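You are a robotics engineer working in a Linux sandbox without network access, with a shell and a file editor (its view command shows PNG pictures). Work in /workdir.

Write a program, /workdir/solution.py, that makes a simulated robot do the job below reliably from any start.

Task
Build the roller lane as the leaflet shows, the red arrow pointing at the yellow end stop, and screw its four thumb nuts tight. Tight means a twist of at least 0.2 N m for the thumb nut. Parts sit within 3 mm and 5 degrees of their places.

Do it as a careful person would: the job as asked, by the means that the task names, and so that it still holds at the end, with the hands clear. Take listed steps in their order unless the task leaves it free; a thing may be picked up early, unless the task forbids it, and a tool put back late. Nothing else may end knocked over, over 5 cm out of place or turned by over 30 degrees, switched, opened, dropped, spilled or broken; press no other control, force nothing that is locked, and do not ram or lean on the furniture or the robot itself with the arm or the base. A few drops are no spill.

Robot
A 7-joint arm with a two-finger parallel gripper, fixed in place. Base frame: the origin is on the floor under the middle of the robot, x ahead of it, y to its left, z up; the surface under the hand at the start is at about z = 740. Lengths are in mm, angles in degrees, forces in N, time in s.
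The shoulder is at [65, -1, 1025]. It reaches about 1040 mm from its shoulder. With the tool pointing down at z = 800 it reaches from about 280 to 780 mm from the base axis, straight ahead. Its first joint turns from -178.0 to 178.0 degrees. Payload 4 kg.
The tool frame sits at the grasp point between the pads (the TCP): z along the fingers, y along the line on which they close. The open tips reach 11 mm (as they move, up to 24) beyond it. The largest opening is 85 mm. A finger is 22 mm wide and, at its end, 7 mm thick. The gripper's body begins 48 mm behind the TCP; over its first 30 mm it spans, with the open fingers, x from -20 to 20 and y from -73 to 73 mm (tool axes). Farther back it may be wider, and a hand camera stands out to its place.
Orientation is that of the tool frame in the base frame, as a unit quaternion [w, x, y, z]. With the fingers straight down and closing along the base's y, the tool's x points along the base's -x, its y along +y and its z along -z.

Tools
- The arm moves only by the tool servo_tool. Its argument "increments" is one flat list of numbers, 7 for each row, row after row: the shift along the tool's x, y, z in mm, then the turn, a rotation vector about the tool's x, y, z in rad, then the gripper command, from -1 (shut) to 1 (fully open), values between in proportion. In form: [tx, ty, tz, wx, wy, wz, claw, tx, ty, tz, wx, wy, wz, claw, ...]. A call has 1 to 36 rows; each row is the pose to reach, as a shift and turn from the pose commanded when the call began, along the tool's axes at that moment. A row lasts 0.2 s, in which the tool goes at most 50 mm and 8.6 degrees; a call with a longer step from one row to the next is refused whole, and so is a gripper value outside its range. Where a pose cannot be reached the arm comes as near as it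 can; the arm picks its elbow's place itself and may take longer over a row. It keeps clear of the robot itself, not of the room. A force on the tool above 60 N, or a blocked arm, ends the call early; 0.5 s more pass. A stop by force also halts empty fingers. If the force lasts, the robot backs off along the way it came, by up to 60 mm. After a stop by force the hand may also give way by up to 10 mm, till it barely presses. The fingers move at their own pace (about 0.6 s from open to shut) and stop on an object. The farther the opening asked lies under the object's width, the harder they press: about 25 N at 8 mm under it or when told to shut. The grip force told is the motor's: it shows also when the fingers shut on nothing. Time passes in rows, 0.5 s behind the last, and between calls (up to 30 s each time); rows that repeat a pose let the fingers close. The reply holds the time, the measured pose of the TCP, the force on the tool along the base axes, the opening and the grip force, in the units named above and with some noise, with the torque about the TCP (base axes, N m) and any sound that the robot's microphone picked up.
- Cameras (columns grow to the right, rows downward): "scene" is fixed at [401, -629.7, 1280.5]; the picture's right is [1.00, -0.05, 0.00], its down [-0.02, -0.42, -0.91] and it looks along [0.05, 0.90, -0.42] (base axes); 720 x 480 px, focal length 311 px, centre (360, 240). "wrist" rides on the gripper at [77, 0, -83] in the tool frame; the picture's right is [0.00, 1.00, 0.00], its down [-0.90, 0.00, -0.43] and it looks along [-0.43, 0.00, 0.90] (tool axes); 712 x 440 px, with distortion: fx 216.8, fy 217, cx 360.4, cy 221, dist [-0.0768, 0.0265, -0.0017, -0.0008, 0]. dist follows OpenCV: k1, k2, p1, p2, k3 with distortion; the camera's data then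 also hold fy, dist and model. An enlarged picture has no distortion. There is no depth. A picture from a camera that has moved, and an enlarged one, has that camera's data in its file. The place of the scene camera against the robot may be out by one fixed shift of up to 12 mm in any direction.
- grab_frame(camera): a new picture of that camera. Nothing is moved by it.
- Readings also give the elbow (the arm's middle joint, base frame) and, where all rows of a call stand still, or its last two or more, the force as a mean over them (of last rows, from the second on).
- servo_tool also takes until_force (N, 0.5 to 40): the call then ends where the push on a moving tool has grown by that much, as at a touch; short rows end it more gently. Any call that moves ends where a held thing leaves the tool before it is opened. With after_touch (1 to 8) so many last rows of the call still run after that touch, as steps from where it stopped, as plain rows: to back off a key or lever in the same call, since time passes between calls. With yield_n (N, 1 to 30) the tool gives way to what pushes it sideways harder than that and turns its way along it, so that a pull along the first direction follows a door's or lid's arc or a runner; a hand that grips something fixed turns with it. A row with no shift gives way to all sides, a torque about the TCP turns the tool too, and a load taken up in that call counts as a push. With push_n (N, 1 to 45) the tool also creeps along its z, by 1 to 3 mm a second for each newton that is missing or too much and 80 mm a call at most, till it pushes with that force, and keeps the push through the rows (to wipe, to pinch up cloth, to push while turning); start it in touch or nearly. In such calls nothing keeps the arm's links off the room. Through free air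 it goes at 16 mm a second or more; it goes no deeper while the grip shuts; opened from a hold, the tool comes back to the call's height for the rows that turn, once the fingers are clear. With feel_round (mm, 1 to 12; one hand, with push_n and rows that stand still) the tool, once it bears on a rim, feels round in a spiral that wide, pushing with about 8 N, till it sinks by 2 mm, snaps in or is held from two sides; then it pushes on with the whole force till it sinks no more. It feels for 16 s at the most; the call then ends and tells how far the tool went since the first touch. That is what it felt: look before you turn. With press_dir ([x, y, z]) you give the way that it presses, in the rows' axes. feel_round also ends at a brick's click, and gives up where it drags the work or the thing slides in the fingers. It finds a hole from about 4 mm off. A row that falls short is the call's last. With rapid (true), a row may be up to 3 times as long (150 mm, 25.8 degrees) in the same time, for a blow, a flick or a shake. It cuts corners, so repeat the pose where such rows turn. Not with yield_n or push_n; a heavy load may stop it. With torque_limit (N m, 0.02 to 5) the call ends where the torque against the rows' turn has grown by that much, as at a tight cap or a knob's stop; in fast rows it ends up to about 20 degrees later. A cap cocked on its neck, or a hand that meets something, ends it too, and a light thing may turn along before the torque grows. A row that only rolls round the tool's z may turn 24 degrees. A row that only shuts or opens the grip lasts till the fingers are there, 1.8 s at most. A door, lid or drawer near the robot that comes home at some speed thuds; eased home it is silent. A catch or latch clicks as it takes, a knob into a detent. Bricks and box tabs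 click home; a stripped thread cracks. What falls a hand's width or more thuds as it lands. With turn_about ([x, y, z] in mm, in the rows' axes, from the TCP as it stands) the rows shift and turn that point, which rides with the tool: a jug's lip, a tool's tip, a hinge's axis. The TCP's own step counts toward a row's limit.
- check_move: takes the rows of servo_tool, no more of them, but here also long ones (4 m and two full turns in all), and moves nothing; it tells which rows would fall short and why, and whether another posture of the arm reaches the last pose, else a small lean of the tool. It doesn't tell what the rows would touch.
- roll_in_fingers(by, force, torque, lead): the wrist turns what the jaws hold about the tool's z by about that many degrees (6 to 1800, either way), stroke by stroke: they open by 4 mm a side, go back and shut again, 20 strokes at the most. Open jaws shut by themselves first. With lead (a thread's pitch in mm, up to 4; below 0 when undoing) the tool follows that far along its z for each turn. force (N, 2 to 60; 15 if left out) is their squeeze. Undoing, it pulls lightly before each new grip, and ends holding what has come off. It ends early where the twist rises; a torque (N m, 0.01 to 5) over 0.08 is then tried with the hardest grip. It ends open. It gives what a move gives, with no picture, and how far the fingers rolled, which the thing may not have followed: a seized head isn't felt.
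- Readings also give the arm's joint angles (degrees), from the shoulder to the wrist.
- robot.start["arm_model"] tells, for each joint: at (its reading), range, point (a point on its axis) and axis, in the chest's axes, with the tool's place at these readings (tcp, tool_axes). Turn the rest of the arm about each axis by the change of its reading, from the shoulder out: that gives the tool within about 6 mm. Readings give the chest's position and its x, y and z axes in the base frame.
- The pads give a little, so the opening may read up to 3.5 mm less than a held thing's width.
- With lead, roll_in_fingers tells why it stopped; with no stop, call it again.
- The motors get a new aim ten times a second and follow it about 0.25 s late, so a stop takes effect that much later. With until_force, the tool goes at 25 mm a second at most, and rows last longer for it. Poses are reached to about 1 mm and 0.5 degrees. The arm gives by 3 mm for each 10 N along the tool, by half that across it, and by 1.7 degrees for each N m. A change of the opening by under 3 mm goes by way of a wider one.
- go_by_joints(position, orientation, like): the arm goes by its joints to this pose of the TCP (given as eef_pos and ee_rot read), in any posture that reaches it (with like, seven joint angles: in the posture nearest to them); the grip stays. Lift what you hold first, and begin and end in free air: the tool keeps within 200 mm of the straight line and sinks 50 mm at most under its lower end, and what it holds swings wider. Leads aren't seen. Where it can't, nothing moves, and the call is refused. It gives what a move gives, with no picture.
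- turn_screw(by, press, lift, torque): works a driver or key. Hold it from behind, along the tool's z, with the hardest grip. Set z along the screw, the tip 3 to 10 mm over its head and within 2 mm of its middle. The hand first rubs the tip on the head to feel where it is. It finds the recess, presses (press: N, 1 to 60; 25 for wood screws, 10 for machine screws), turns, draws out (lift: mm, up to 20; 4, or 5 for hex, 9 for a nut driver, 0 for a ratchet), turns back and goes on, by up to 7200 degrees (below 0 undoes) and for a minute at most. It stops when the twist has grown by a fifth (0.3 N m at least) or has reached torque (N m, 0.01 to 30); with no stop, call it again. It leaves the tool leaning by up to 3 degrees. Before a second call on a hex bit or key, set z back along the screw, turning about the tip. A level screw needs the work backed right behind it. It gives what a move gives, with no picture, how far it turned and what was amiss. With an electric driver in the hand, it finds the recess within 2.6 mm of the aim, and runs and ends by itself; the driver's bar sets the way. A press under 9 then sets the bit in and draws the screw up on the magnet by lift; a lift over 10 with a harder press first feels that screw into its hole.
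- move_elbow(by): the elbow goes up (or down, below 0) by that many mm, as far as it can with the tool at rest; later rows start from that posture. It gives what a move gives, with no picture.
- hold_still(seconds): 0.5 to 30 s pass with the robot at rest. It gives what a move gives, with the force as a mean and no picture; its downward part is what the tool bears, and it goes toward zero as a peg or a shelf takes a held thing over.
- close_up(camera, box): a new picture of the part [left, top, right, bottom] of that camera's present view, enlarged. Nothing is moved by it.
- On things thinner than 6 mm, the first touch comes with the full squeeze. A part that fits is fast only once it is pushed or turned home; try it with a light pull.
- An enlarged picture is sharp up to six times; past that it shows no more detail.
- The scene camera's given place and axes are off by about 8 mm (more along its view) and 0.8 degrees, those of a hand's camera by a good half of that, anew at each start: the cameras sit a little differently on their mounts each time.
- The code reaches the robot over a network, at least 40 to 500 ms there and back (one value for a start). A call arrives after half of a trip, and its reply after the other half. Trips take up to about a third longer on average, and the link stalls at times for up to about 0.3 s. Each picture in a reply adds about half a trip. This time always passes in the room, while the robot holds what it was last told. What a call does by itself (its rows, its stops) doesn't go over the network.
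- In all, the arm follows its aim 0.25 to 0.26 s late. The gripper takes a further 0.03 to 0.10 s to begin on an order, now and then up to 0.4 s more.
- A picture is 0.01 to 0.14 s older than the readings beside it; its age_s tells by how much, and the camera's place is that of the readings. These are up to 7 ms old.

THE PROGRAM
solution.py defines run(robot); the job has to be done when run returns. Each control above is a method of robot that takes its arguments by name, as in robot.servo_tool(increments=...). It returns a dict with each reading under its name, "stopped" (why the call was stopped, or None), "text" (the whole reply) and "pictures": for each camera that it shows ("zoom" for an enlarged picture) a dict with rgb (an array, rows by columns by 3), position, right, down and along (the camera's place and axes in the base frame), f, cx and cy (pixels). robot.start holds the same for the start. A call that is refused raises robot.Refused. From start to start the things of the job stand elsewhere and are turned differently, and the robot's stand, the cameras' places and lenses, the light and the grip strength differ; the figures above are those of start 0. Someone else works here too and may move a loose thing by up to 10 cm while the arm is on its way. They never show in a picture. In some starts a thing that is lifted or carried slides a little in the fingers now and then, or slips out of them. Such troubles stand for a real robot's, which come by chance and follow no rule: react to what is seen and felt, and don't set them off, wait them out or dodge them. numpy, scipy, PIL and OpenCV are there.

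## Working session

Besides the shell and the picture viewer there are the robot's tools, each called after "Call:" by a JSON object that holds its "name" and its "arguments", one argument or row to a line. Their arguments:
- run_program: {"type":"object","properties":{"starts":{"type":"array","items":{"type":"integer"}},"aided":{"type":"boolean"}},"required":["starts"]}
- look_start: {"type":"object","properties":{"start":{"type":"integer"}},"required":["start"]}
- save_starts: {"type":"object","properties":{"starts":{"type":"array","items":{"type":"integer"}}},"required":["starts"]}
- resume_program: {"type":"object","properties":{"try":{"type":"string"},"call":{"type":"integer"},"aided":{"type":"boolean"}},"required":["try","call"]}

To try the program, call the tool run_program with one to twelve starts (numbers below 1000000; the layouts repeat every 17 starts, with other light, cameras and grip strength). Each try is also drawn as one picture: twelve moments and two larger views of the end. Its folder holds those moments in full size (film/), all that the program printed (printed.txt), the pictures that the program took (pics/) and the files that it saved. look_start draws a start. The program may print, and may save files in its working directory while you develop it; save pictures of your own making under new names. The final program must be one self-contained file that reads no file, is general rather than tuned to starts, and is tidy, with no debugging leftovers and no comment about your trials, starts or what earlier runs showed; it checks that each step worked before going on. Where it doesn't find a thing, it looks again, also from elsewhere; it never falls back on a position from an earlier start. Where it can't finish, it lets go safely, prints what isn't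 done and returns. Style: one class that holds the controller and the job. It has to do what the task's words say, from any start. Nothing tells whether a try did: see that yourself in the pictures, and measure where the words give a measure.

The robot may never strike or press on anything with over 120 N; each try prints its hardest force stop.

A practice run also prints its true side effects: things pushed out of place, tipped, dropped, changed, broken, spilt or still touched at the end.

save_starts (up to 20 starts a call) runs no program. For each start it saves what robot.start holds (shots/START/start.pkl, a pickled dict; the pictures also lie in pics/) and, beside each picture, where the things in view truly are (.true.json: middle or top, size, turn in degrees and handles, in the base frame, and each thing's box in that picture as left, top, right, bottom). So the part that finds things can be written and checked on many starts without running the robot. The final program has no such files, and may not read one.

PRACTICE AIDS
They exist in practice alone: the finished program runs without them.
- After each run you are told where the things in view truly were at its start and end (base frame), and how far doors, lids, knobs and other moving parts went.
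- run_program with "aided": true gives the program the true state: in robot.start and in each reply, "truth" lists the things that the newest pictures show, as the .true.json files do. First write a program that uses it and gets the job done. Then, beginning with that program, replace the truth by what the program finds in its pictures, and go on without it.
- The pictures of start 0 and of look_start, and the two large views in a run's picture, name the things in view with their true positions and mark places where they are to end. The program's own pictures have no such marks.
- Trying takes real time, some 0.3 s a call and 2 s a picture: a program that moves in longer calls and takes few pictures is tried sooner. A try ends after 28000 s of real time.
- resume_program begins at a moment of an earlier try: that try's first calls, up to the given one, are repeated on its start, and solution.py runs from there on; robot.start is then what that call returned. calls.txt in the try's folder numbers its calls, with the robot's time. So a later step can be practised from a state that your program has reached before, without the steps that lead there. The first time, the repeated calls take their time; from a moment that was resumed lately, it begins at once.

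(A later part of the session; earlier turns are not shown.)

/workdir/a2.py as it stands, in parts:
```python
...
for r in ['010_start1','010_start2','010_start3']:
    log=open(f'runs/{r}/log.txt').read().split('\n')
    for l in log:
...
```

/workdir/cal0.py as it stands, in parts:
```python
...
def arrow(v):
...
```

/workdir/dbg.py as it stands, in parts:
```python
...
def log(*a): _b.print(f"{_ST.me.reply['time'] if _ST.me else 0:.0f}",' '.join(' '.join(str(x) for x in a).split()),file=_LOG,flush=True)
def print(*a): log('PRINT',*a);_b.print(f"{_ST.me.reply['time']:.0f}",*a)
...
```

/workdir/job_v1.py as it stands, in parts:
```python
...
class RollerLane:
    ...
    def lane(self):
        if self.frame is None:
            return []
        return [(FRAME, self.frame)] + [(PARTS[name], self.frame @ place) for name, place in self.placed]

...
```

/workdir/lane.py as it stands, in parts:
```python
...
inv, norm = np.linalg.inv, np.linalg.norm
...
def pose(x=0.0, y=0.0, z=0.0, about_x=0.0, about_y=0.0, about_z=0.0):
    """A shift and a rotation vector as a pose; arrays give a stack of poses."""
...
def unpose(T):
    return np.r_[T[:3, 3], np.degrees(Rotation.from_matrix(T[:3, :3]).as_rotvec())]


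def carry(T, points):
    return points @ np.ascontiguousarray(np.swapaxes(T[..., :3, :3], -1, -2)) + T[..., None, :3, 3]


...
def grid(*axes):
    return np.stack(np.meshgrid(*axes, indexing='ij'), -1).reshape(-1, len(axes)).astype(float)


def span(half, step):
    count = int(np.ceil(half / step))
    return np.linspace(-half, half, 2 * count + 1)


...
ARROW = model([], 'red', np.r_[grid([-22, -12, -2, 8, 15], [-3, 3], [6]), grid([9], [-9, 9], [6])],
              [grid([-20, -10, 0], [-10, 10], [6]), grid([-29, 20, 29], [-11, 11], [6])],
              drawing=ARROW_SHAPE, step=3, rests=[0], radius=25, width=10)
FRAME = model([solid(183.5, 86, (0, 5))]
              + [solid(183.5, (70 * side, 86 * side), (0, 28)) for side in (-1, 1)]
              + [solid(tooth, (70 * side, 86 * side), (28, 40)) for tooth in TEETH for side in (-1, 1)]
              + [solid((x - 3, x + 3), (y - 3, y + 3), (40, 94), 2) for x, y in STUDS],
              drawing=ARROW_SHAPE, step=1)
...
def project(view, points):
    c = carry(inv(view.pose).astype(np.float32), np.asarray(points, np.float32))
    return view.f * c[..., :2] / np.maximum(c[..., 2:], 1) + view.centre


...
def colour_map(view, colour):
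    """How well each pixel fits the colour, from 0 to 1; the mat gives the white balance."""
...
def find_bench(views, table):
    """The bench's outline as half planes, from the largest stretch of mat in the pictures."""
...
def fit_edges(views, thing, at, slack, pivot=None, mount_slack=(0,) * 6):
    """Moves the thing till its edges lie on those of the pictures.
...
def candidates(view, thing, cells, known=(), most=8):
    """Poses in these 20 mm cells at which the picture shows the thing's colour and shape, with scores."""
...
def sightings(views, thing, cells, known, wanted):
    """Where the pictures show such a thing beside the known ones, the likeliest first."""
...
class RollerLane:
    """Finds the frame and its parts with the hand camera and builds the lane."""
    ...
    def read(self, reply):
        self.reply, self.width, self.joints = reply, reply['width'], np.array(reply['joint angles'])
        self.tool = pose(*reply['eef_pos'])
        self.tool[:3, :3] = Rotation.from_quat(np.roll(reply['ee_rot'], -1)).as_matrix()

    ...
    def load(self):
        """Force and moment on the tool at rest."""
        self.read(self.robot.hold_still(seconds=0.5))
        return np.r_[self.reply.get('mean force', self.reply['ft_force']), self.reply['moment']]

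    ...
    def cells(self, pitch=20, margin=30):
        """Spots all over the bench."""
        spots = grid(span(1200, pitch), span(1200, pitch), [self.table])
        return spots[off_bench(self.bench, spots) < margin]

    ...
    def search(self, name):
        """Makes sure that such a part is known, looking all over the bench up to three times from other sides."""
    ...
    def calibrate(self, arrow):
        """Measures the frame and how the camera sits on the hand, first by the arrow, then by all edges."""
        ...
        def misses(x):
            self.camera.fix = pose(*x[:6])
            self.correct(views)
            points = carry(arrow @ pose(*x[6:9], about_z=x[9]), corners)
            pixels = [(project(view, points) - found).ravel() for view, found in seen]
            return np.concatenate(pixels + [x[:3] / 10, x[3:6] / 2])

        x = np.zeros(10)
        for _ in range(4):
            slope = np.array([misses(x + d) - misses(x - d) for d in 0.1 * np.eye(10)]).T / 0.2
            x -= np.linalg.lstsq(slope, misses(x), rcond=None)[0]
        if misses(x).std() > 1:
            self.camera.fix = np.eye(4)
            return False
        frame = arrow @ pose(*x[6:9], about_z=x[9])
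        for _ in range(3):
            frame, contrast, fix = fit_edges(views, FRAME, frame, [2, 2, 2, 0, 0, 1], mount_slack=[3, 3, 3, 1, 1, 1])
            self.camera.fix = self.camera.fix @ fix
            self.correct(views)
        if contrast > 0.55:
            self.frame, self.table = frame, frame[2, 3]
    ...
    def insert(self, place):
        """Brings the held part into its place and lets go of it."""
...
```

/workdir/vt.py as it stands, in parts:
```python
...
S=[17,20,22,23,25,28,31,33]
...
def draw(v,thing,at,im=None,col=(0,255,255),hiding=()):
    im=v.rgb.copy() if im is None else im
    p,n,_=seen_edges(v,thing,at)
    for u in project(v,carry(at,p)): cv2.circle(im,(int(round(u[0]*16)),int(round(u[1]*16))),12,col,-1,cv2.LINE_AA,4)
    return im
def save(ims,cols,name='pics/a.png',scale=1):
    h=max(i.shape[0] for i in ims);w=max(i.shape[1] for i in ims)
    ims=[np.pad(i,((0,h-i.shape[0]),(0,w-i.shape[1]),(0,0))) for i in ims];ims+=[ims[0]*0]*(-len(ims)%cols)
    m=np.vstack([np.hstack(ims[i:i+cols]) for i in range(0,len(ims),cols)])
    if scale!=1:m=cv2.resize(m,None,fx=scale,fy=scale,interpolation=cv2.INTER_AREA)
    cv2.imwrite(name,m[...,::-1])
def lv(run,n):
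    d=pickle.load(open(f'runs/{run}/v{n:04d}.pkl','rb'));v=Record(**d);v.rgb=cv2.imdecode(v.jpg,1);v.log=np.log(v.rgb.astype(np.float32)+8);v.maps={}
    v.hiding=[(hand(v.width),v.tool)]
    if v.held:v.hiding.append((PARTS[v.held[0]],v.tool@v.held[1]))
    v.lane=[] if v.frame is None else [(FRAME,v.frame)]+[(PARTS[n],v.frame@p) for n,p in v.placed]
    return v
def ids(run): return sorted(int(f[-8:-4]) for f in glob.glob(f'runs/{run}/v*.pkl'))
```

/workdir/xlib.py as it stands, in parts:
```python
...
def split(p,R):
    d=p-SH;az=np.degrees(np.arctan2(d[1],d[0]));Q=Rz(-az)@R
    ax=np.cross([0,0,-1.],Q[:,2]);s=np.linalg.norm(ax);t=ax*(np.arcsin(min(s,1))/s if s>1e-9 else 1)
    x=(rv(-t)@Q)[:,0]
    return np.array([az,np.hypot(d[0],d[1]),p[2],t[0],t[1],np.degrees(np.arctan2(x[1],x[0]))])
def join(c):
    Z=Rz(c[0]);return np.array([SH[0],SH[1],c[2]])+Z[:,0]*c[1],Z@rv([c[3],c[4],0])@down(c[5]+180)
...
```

View /tmp/m.png

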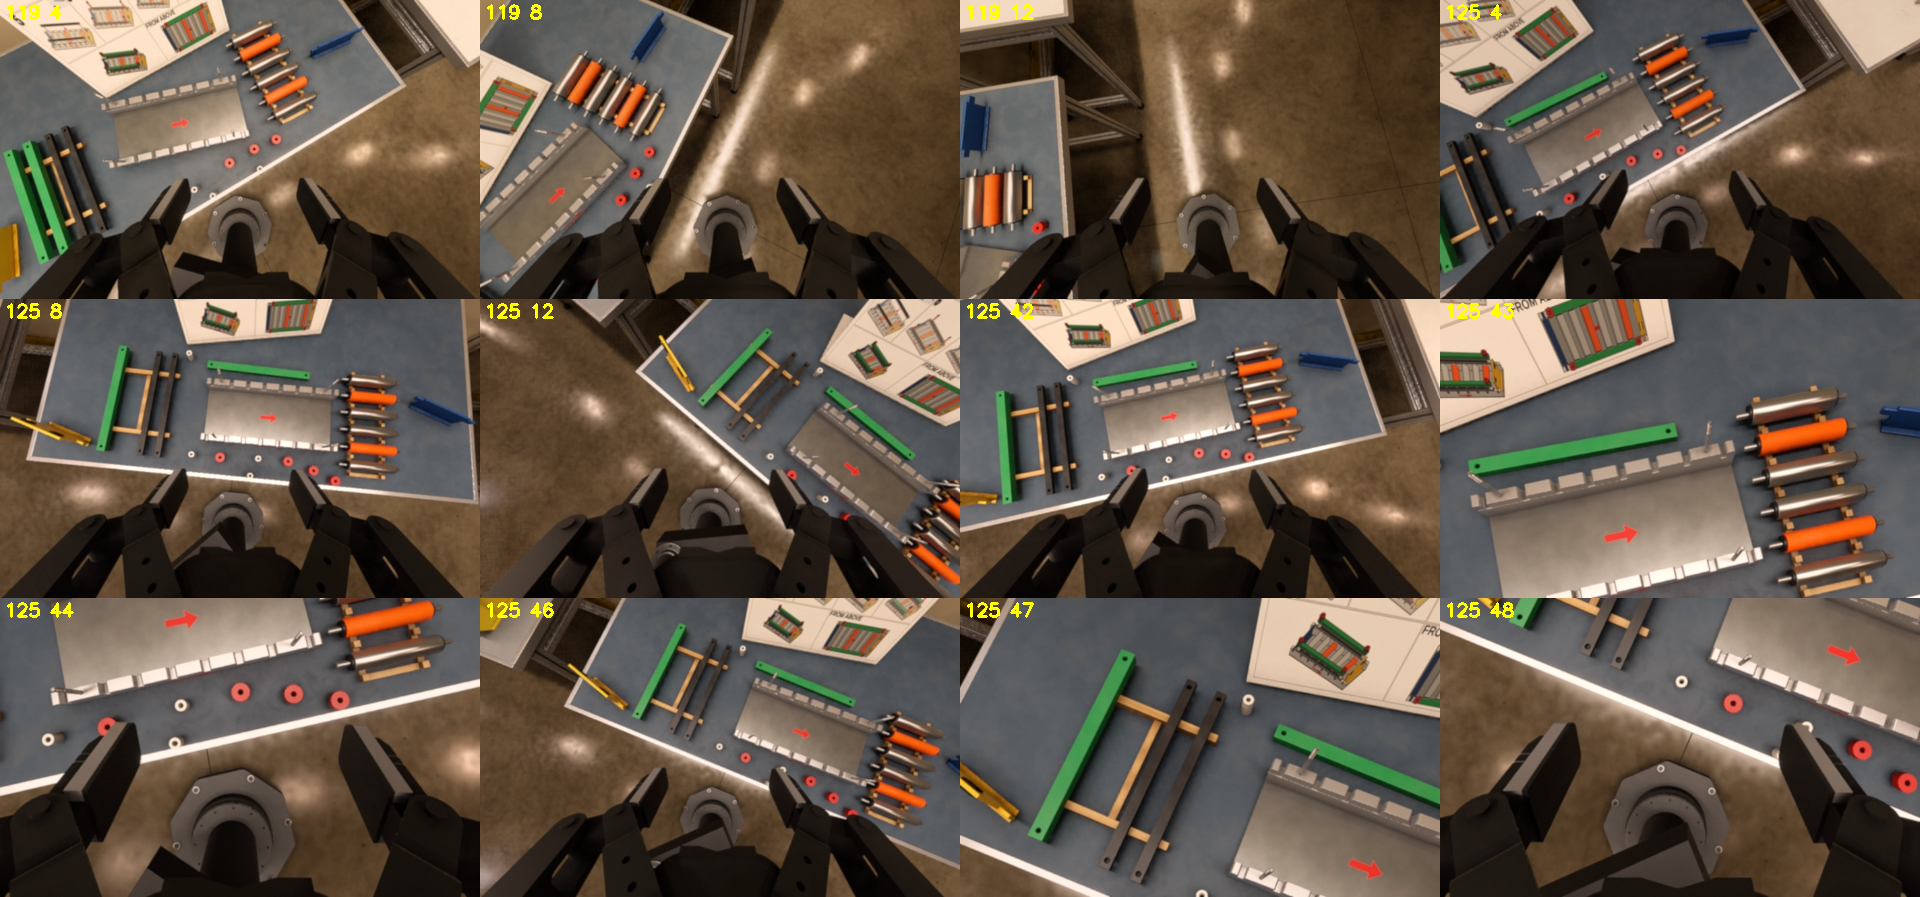

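```bash
cd /workdir && cat > /tmp/d.py <<'E'
import sys,re,glob;sys.path.insert(0,'/workdir')
from vt import *
for r in sorted(glob.glob('runs/01[27]_*')):
    r=r[5:];I=ids(r)
    out=[]
    for n in (I[3],I[6],I[min(len(I)-1,20)]):
        m=lv(r,n).mat;out.append(np.r_[m[0]-m[1],m[2]-m[1],m[1]])
    print(r,*out)
ims=[]
for r,n in (('017_start119',4),('017_start119',8),('017_start125',8),('017_start125',31)):
    v=lv(r,n)
    if v.mat is None:v.mat=lv(r,12).mat
    ims+=[v.rgb,(255*np.dstack([colour_map(v,'red'),colour_map(v,'steel')*.5,colour_map(v,'mat')])).astype(np.uint8)]
save(ims,4,'/tmp/m.png',.66)
E
python /tmp/d.py
```

```text
012_start102 [-0.17  0.13  4.6 ] [-0.18  0.13  4.59] [-0.18  0.13  4.61]
012_start105 [-0.14  0.08  5.  ] [-0.14  0.08  5.01] [-0.14  0.08  5.  ]
012_start106 [-0.1   0.06  4.7 ] [-0.1   0.06  4.77] [-0.1   0.06  4.81]
012_start107 [-0.07  0.08  4.64] [-0.07  0.08  4.64] [-0.07  0.08  4.61]
012_start108 [-0.1   0.09  4.43] [-0.1   0.09  4.41] [-0.1   0.09  4.41]
012_start109 [-0.16  0.16  4.53] [-0.16  0.16  4.55] [-0.16  0.16  4.55]
012_start111 [-0.12  0.07  4.62] [-0.12  0.07  4.59] [-0.12  0.07  4.58]
012_start112 [-0.13  0.09  4.78] [-0.13  0.09  4.74] [-0.13  0.09  4.78]
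012_start113 [-0.1   0.06  4.6 ] [-0.1   0.06  4.59] [-0.1   0.06  4.59]
012_start114 [-0.14  0.08  4.69] [-0.14  0.08  4.7 ] [-0.15  0.08  4.64]
012_start116 [-0.08  0.08  4.7 ] [-0.08  0.08  4.76] [-0.08  0.08  4.76]
012_start118 [-0.05  0.04  4.64] [-0.05  0.04  4.61] [-0.05  0.04  4.62]
017_start119 [-0.44  0.45  3.84] [-0.54  0.51  3.72] [-0.54  0.51  3.72]
017_start120 [-0.09  0.06  4.6 ] [-0.09  0.06  4.63] [-0.09  0.06  4.64]
017_start121 [-0.1   0.1   4.59] [-0.1   0.1   4.59] [-0.1   0.1   4.61]
017_start123 [-0.11  0.11  4.6 ] [-0.11  0.11  4.61] [-0.12  0.11  4.64]
017_start125 [-0.03  0.04  4.51] [-0.03  0.04  4.5 ] [-0.03  0.04  4.51]
017_start127 [-0.11  0.05  4.65] [-0.1   0.05  4.58] [-0.11  0.05  4.62]
017_start129 [-0.06  0.01  4.63] [-0.06  0.01  4.67] [-0.06  0.01  4.69]
017_start131 [-0.11  0.11  4.62] [-0.11  0.11  4.62] [-0.11  0.11  4.61]
017_start132 [-0.08  0.03  4.44] [-0.09  0.03  4.44] [-0.09  0.03  4.46]
017_start133 [-0.1   0.07  4.67] [-0.1   0.07  4.67] [-0.1   0.07  4.69]
017_start134 [-0.11  0.12  4.62] [-0.11  0.12  4.66] [-0.11  0.12  4.68]
017_start135 [-0.08  0.08  4.46] [-0.09  0.08  4.45] [-0.09  0.08  4.44]
```

View /tmp/m.png

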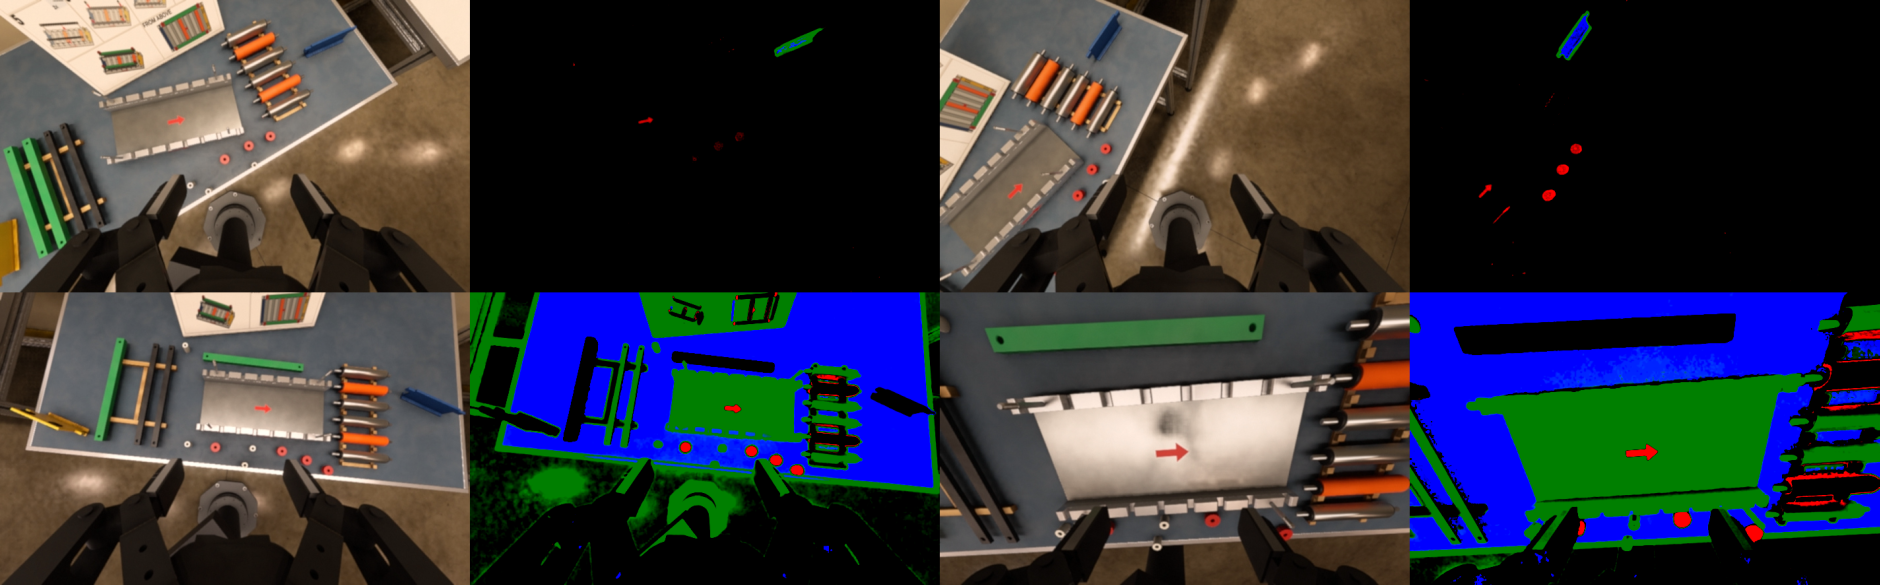

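```bash
cd /workdir && cat > /tmp/c.py <<'E'
import sys,re,glob;sys.path.insert(0,'/workdir')
from lane import *
import vt,pickle
class R:
    start=pickle.load(open('/workdir/shots/6/start.pkl','rb'));Refused=KeyError
r='017_start125';views=[vt.lv(r,n) for n in (25,28,31,34,37,40)];sv=[vt.lv(r,n) for n in vt.ids(r)[:15]]
for v in sv:v.mat=views[0].mat;v.pose=v.told
me=RollerLane(R);me.bench=find_bench(sv[::3],740);S=sightings(sv,ARROW,me.cells(),[],1);print([(round(s.score,2),unpose(s.at).round(1)) for s in S]);arrow=S[0].at
ims=[]
for view in views:
    view.pose=view.told
    C=candidates(view, ARROW, carry(arrow, grid(span(20, 20), span(20, 20), [0])), most=1);im=view.rgb
    for sc,at in C:
        at2,c,_=fit_edges([view], ARROW, at, [3, 3, 5, 0, 0, 3]);print(round(sc,2),unpose(at).round(1),unpose(at2).round(1),round(c,2));im=vt.draw(view,ARROW,at2)
    u=project(view,arrow[None,:3,3])[0].astype(int);ims.append(cv2.resize(im[max(u[1]-50,0):u[1]+50,max(u[0]-60,0):u[0]+60],None,fx=3,fy=3))
vt.save(ims,6,'/tmp/m.png')
E
python /tmp/c.py
```

```text
[(0.89, array([470.8, 362.7, 740. ,   0. ,   0. , -44.8])), (0.72, array([696.7, 120.7, 740. ,   0. ,   0. , -43.8])), (0.71, array([658.5, 172.8, 740. ,   0. ,   0. , -46.3])), (0.71, array([807.2, 242.7, 740. ,   0. ,   0. , -42.2])), (0.69, array([756.7, 293. , 740. ,   0. ,   0. , 136.8])), (0.61, array([648.8, 155.8, 740. ,   0. ,   0. , -50.1])), (0.58, array([724.5, 233.1, 740. ,   0. ,   0. , 129.4])), (0.57, array([694.2, 225.9, 740. ,   0. ,   0. , 130.9])), (0.57, array([693.1, 261.4, 740. ,   0. ,   0. ,   3.9])), (0.5, array([297.6, 362.4, 740. ,   0. ,   0. , -31.6])), (0.49, array([298.6, 380.7, 740. ,   0. ,   0. , -84.9])), (0.47, array([504.6, 108.6, 740. ,   0. ,   0. , -75.6])), (0.47, array([478., 165.,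 740.,   0.,   0., 104.])), (0.44, array([428.8, 230.7, 740. ,   0. ,   0. , 106.5])), (0.44, array([778.7, 557.1, 740. ,   0. ,   0. ,  53.5])), (0.39, array([746.6, 642.8, 740. ,   0. ,   0. , 162.7]))]
1.0 [471.6 369.6 740.    0.    0.  -45.3] [472.1 368.7 736.8   0.    0.  -45.5] 0.79
1.0 [470.2 366.8 740.    0.    0.  -45.4] [469.6 367.5 740.4   0.    0.  -45.2] 0.77
1.0 [477.8 373.1 740.    0.    0.  -45. ] [477.2 372.7 737.9   0.    0.  -45.2] 0.81
1.0 [477.3 373.2 740.    0.    0.  -45.5] [476.8 373.3 738.5   0.    0.  -45.1] 0.81
1.0 [483.7 367.5 740.    0.    0.  -44.3] [483.  367.8 739.6   0.    0.  -45.1] 0.78
1.0 [482.4 365.  740.    0.    0.  -44.2] [481.2 365.8 737.6   0.    0.  -45.4] 0.79
```

View /tmp/m.png

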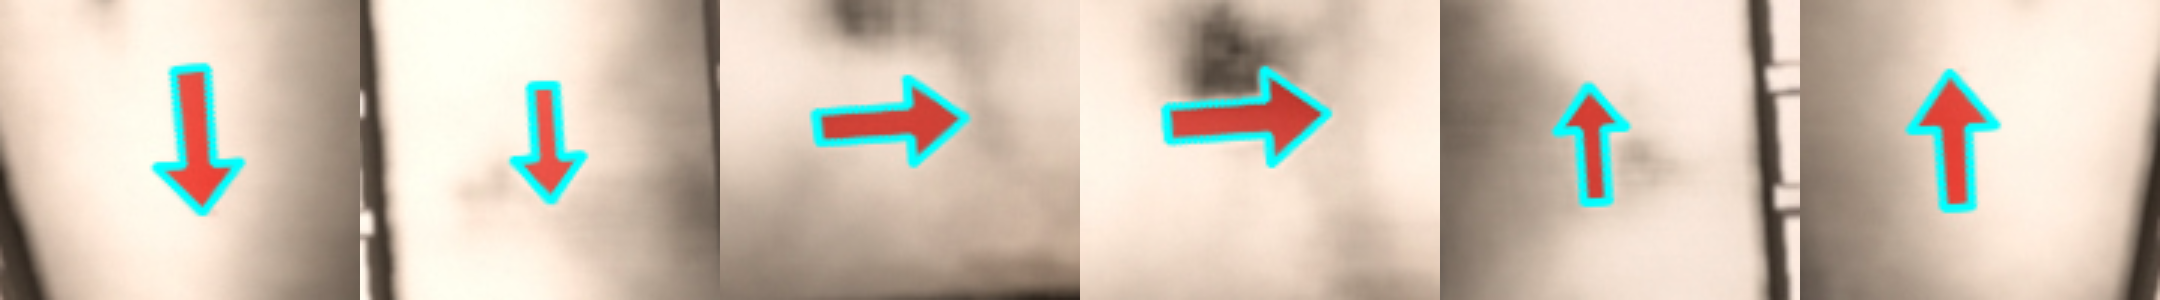

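```bash
cd /workdir && cat > /tmp/c.py <<'E'
import sys,re,glob;sys.path.insert(0,'/workdir')
import lane
src=open('/workdir/lane.py').read().replace("        if misses(x).std() > 1:\n","        self.dbg=(misses(x),x.copy(),views)\n        if misses(x).std() > 100:\n")
g={};exec(src,g);globals().update(g)
import vt,pickle
from multiprocessing import Pool
class R:
    start=pickle.load(open('/workdir/shots/6/start.pkl','rb'));Refused=KeyError
def one(r):
    m=re.search(r'calibrate.*\(\[(.*?), (.*?), .*?\], (.*?)\)',open(f'runs/{r}/log.txt').read())
    if not m:return r
    I=vt.ids(r);k=[i for i in range(1,len(I)-1) if I[i]-I[i-1]>=3 and I[i+1]-I[i]>=3][0]
    views=[vt.lv(r,n) for n in I[k:k+6]]
    me=RollerLane(R);me.frame_views=lambda *a:views;ok=me.calibrate(pose(float(m[1]),float(m[2]),740,about_z=float(m[3])))
    e,x,_=me.dbg;E=e[:-6].reshape(-1,7,2)
    fr=fit_edges(views,FRAME,me.frame,[2,2,2,0,0,1])[1] if ok else 0
    return f"{r} {ok} std {e.std():.2f} f {views[0].f:.0f} per view {norm(E.mean(1),axis=1).round(1)} x {x[:6].round(1)} -> {unpose(me.camera.fix).round(1)} z {me.table:.1f} c {fr:.2f}"
with Pool(8) as p:
    for l in p.map(one,[r[5:] for r in sorted(glob.glob('runs/01[27]_*'))]):print(' '.join(l.split()))
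E
python /tmp/c.py; nproc
```

```text
2multiprocessing.pool.RemoteTraceback: 
"""
Traceback (most recent call last):
  File "/tmp/c.py", line 15, in one
    e,x,_=me.dbg;E=e[:-6].reshape(-1,7,2)
          ^^^^^^
AttributeError: 'RollerLane' object has no attribute 'dbg'
"""

The above exception was the direct cause of the following exception:

Traceback (most recent call last):
  File "/tmp/c.py", line 19, in <module>
    for l in p.map(one,[r[5:] for r in sorted(glob.glob('runs/01[27]_*'))]):print(' '.join(l.split()))
             ~~~~~^^^^^^^^^^^^^^^^^^^^^^^^^^^^^^^^^^^^^^^^^^^^^^^^^^^^^^^^^
AttributeError: 'RollerLane' object has no attribute 'dbg'
```

```bash
cd /workdir && python - <<'E'
s=open('/tmp/c.py').read()
s=s.replace("I=vt.ids(r);k=[i for i in range(1,len(I)-1) if I[i]-I[i-1]>=3 and I[i+1]-I[i]>=3][0]","I=vt.ids(r);k=[i for i in range(1,len(I)-1) if I[i]-I[i-1]>=2 and I[i+1]-I[i]>=2][0]").replace("    e,x,_=me.dbg","    if not hasattr(me,'dbg'):return r+' nodbg'\n    e,x,_=me.dbg").replace('Pool(8)','Pool(2)')
open('/tmp/c.py','w').write(s)
E
python /tmp/c.py
```

```text
012_start102 True std 0.11 f 207 per view [0. 0.2 0.1 0.1 0.1 0.1] x [-1.6 -0.1 -4.9 0.3 -0.3 -0. ] -> [-0.8 -0.3 -5.2 0.3 -0.5 -0.2] z 739.3 c 0.74
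012_start105 True std 0.07 f 207 per view [0.1 0. 0.1 0.1 0.1 0. ] x [ 1. 1.2 -0.6 0.2 0.6 -0.5] -> [ 1.9 0.1 0.2 0. 0.4 -0.6] z 739.6 c 0.71
012_start106 True std 0.16 f 207 per view [0.2 0.1 0.2 0.1 0.1 0.2] x [ 2.1 0.7 9.9 -0.5 -0.1 0.5] -> [ 3.1 2.3 10.9 -0.3 -0.3 0.3] z 739.8 c 0.72
012_start107 True std 0.16 f 207 per view [0.2 0.3 0.2 0.1 0.1 0.3] x [ 5.7 -0.3 5.3 0.1 -0.1 -0.2] -> [ 4.9 -0.2 6.6 0. 0.1 -0.1] z 739.7 c 0.70
012_start108 True std 0.11 f 207 per view [0.2 0. 0.1 0.1 0.2 0.1] x [-3.4 -0.7 0.8 0.3 0.9 -0.3] -> [-2.9 0.1 1.8 0.4 0.8 -0.4] z 739.5 c 0.73
012_start109 True std 0.10 f 207 per view [0.1 0.2 0.1 0. 0.2 0.2] x [ 0.3 1.9 2.2 -0. 0.1 0.4] -> [-0.8 2.6 2.4 0.1 0.4 0.5] z 739.7 c 0.74
012_start111 True std 0.08 f 207 per view [0. 0.1 0.1 0.1 0.1 0.1] x [-1.3 -4.1 -1.9 0.1 0.3 -0.3] -> [-0.4 -4.3 -0.9 0. 0.1 -0.4] z 739.3 c 0.70
012_start112 True std 0.11 f 207 per view [0.1 0.1 0.1 0. 0.1 0.2] x [ 2.6 1.7 -4.3 -0.5 0.3 -0.1] -> [ 2.9 3.6 -4.5 -0.1 0.2 -0.2] z 739.5 c 0.71
012_start113 True std 0.12 f 207 per view [0.2 0.2 0.1 0.1 0.2 0.1] x [ 1.9 -1.3 -4.8 -0. -0.4 0.7] -> [ 2.6 -0.4 -4.4 0.1 -0.5 0.5] z 739.3 c 0.71
012_start114 True std 0.12 f 207 per view [0.1 0.1 0.2 0.1 0.1 0.2] x [-2.7 -3.3 -4. -0.4 0.1 0.2] -> [-2. -3.5 -3.3 -0.5 -0. 0.1] z 739.7 c 0.71
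012_start116 True std 0.10 f 207 per view [0.1 0.1 0.1 0.1 0.1 0.1] x [0.3 1.2 5. 0. 0.6 0. ] -> [ 1.6 1.1 5.8 -0. 0.3 -0.1] z 739.6 c 0.71
012_start118 nodbg
017_start119
017_start120 True std 0.06 f 207 per view [0. 0.1 0.1 0.1 0. 0. ] x [-1.6 -0.9 1.5 -0.4 0. -0.2] -> [-1.3 0.1 1.7 -0.2 -0. -0.2] z 739.9 c 0.73
017_start121 True std 0.08 f 250 per view [0.1 0. 0.1 0. 0.1 0. ] x [ 2.7 -2.9 -0.9 0.3 0.2 0.1] -> [ 3. -4.1 -0.5 0.1 0.1 0.1] z 740.0 c 0.74
017_start123 True std 0.06 f 207 per view [0.1 0.1 0.1 0.1 0.1 0.1] x [-0.6 1.3 1.1 -0.2 -0.1 -0.1] -> [-0.2 2.3 1.9 -0. -0.2 -0.2] z 739.4 c 0.73
017_start125 True std 0.17 f 207 per view [0. 0.3 0.2 0.2 0.3 0.1] x [-0.1 4.3 1.1 0. 0.9 -0.7] -> [ 0.4 4.8 2.2 0.1 0.8 -0.7] z 739.6 c 0.70
017_start127 True std 0.10 f 207 per view [0.2 0.2 0. 0. 0.1 0.1] x [-0.7 0.3 -1.1 -0. 0.2 -0.7] -> [-1. 1.2 -1.2 0.1 0.2 -0.7] z 739.8 c 0.74
017_start129 True std 0.10 f 207 per view [0.1 0.1 0.2 0.1 0.2 0.1] x [ 0.5 -1.8 -1.9 -0.1 0.2 -0. ] -> [ 1.2 -1.7 -1.3 -0. 0.1 -0.1] z 739.4 c 0.72
017_start131 True std 0.15 f 207 per view [0.1 0.2 0. 0.1 0.2 0.1] x [ 1.3 -2.3 -11.1 -0.1 0.3 -0. ] -> [ 3.1 -2.2 -11.2 -0. -0. -0.3] z 739.4 c 0.69
017_start132 True std 0.10 f 207 per view [0.1 0.1 0.1 0.1 0.1 0.1] x [-4.5 5. -0.2 -0.1 0.1 -0. ] -> [-4.4 5.1 -0.6 -0.1 0.1 -0.1] z 739.7 c 0.76
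017_start133 True std 0.11 f 207 per view [0.1 0.2 0.1 0.1 0.1 0.1] x [-0.1 4. 5.7 0.3 -0. -0.1] -> [ 1. 4.8 6.1 0.4 -0.3 -0.3] z 739.6 c 0.72
017_start134 True std 0.15 f 207 per view [0.1 0.1 0.1 0.1 0.1 0.1] x [-4.1 -4.3 -9.8 0.1 0.3 -0.7] -> [-3.6 -4.1 -9.7 0.1 0.2 -0.7] z 739.6 c 0.72
017_start135 True std 0.05 f 207 per view [0.1 0.1 0. 0. 0.1 0.1] x [ 0.2 -0.3 1. 0.3 -0.1 0. ] -> [ 0.1 0. 1.4 0.3 -0.1 0.1] z 739.6 c 0.74
```

```bash
cd /workdir && ls && wc -l vis.py job.py dbg.py && cat mk.sh lg.sh
```

```text
a1.py
a2.py
a3.py
a4.py
a5.py
a6.py
a7.py
a8.py
a9.py
b1.py
b2.py
b3.py
b4.py
b4_0.pkl
b4_1.pkl
b4_x.pkl
b4p.py
b5.py
b6.py
b7.py
cache
cal0.py
cal4.npy
cal4b.pkl
cal8.pkl
col.py
dbg.py
exp1.py
exp2.py
exp3.py
exp4.py
exp5.py
job.py
job_v1.py
job_v2.py
job_v3.py
lane.py
lg.sh
m1.py
meas.py
meas2.py
mk.sh
mock.py
mont.py
pics
pk.py
prof
runs
shots
solution.py
start0
t1.py
t2.py
t3.py
t4.py
t5.py
t6.py
tab.py
tab.txt
vis.py
vis_v2.py
vis_v3.py
vt.py
xlib.py
  605 vis.py
  725 job.py
  118 dbg.py
 1448 total
#!/bin/sh
cd /workdir; cat vis.py job.py > lane.py
if [ "$1" = clean ]; then cp lane.py solution.py; else cat lane.py dbg.py > solution.py; fi
python -m pyflakes lane.py 2>/dev/null; python -c "import ast;ast.parse(open('solution.py').read())"
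#!/bin/sh
# lg.sh RUN FROM TO [mv] : condensed log
if [ -n "$4" ]; then P='^$'; else P=' mv \| load '; fi
awk -v a=${2:-0} -v b=${3:-99999} '$1>=a && $1<=b' /workdir/runs/$1/log.txt | grep -v "$P" | sed 's/stopped in row \([0-9]*\).*/stop\1/; s/TRUE-off/T/; s/frame_in_place/fip/; s/\[ /[/g' | cut -c1-${W:-150}
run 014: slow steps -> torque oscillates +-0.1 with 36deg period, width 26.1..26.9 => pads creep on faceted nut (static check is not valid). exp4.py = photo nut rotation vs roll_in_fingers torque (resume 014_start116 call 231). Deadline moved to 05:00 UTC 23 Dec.
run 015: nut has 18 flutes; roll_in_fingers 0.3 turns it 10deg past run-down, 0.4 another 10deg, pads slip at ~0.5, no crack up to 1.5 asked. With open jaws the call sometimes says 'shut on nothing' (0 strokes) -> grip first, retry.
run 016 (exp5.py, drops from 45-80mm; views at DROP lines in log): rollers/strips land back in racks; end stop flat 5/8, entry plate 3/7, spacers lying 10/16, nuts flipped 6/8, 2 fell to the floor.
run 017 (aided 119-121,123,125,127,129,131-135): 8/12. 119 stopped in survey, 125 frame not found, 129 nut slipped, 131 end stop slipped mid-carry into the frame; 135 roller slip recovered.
```

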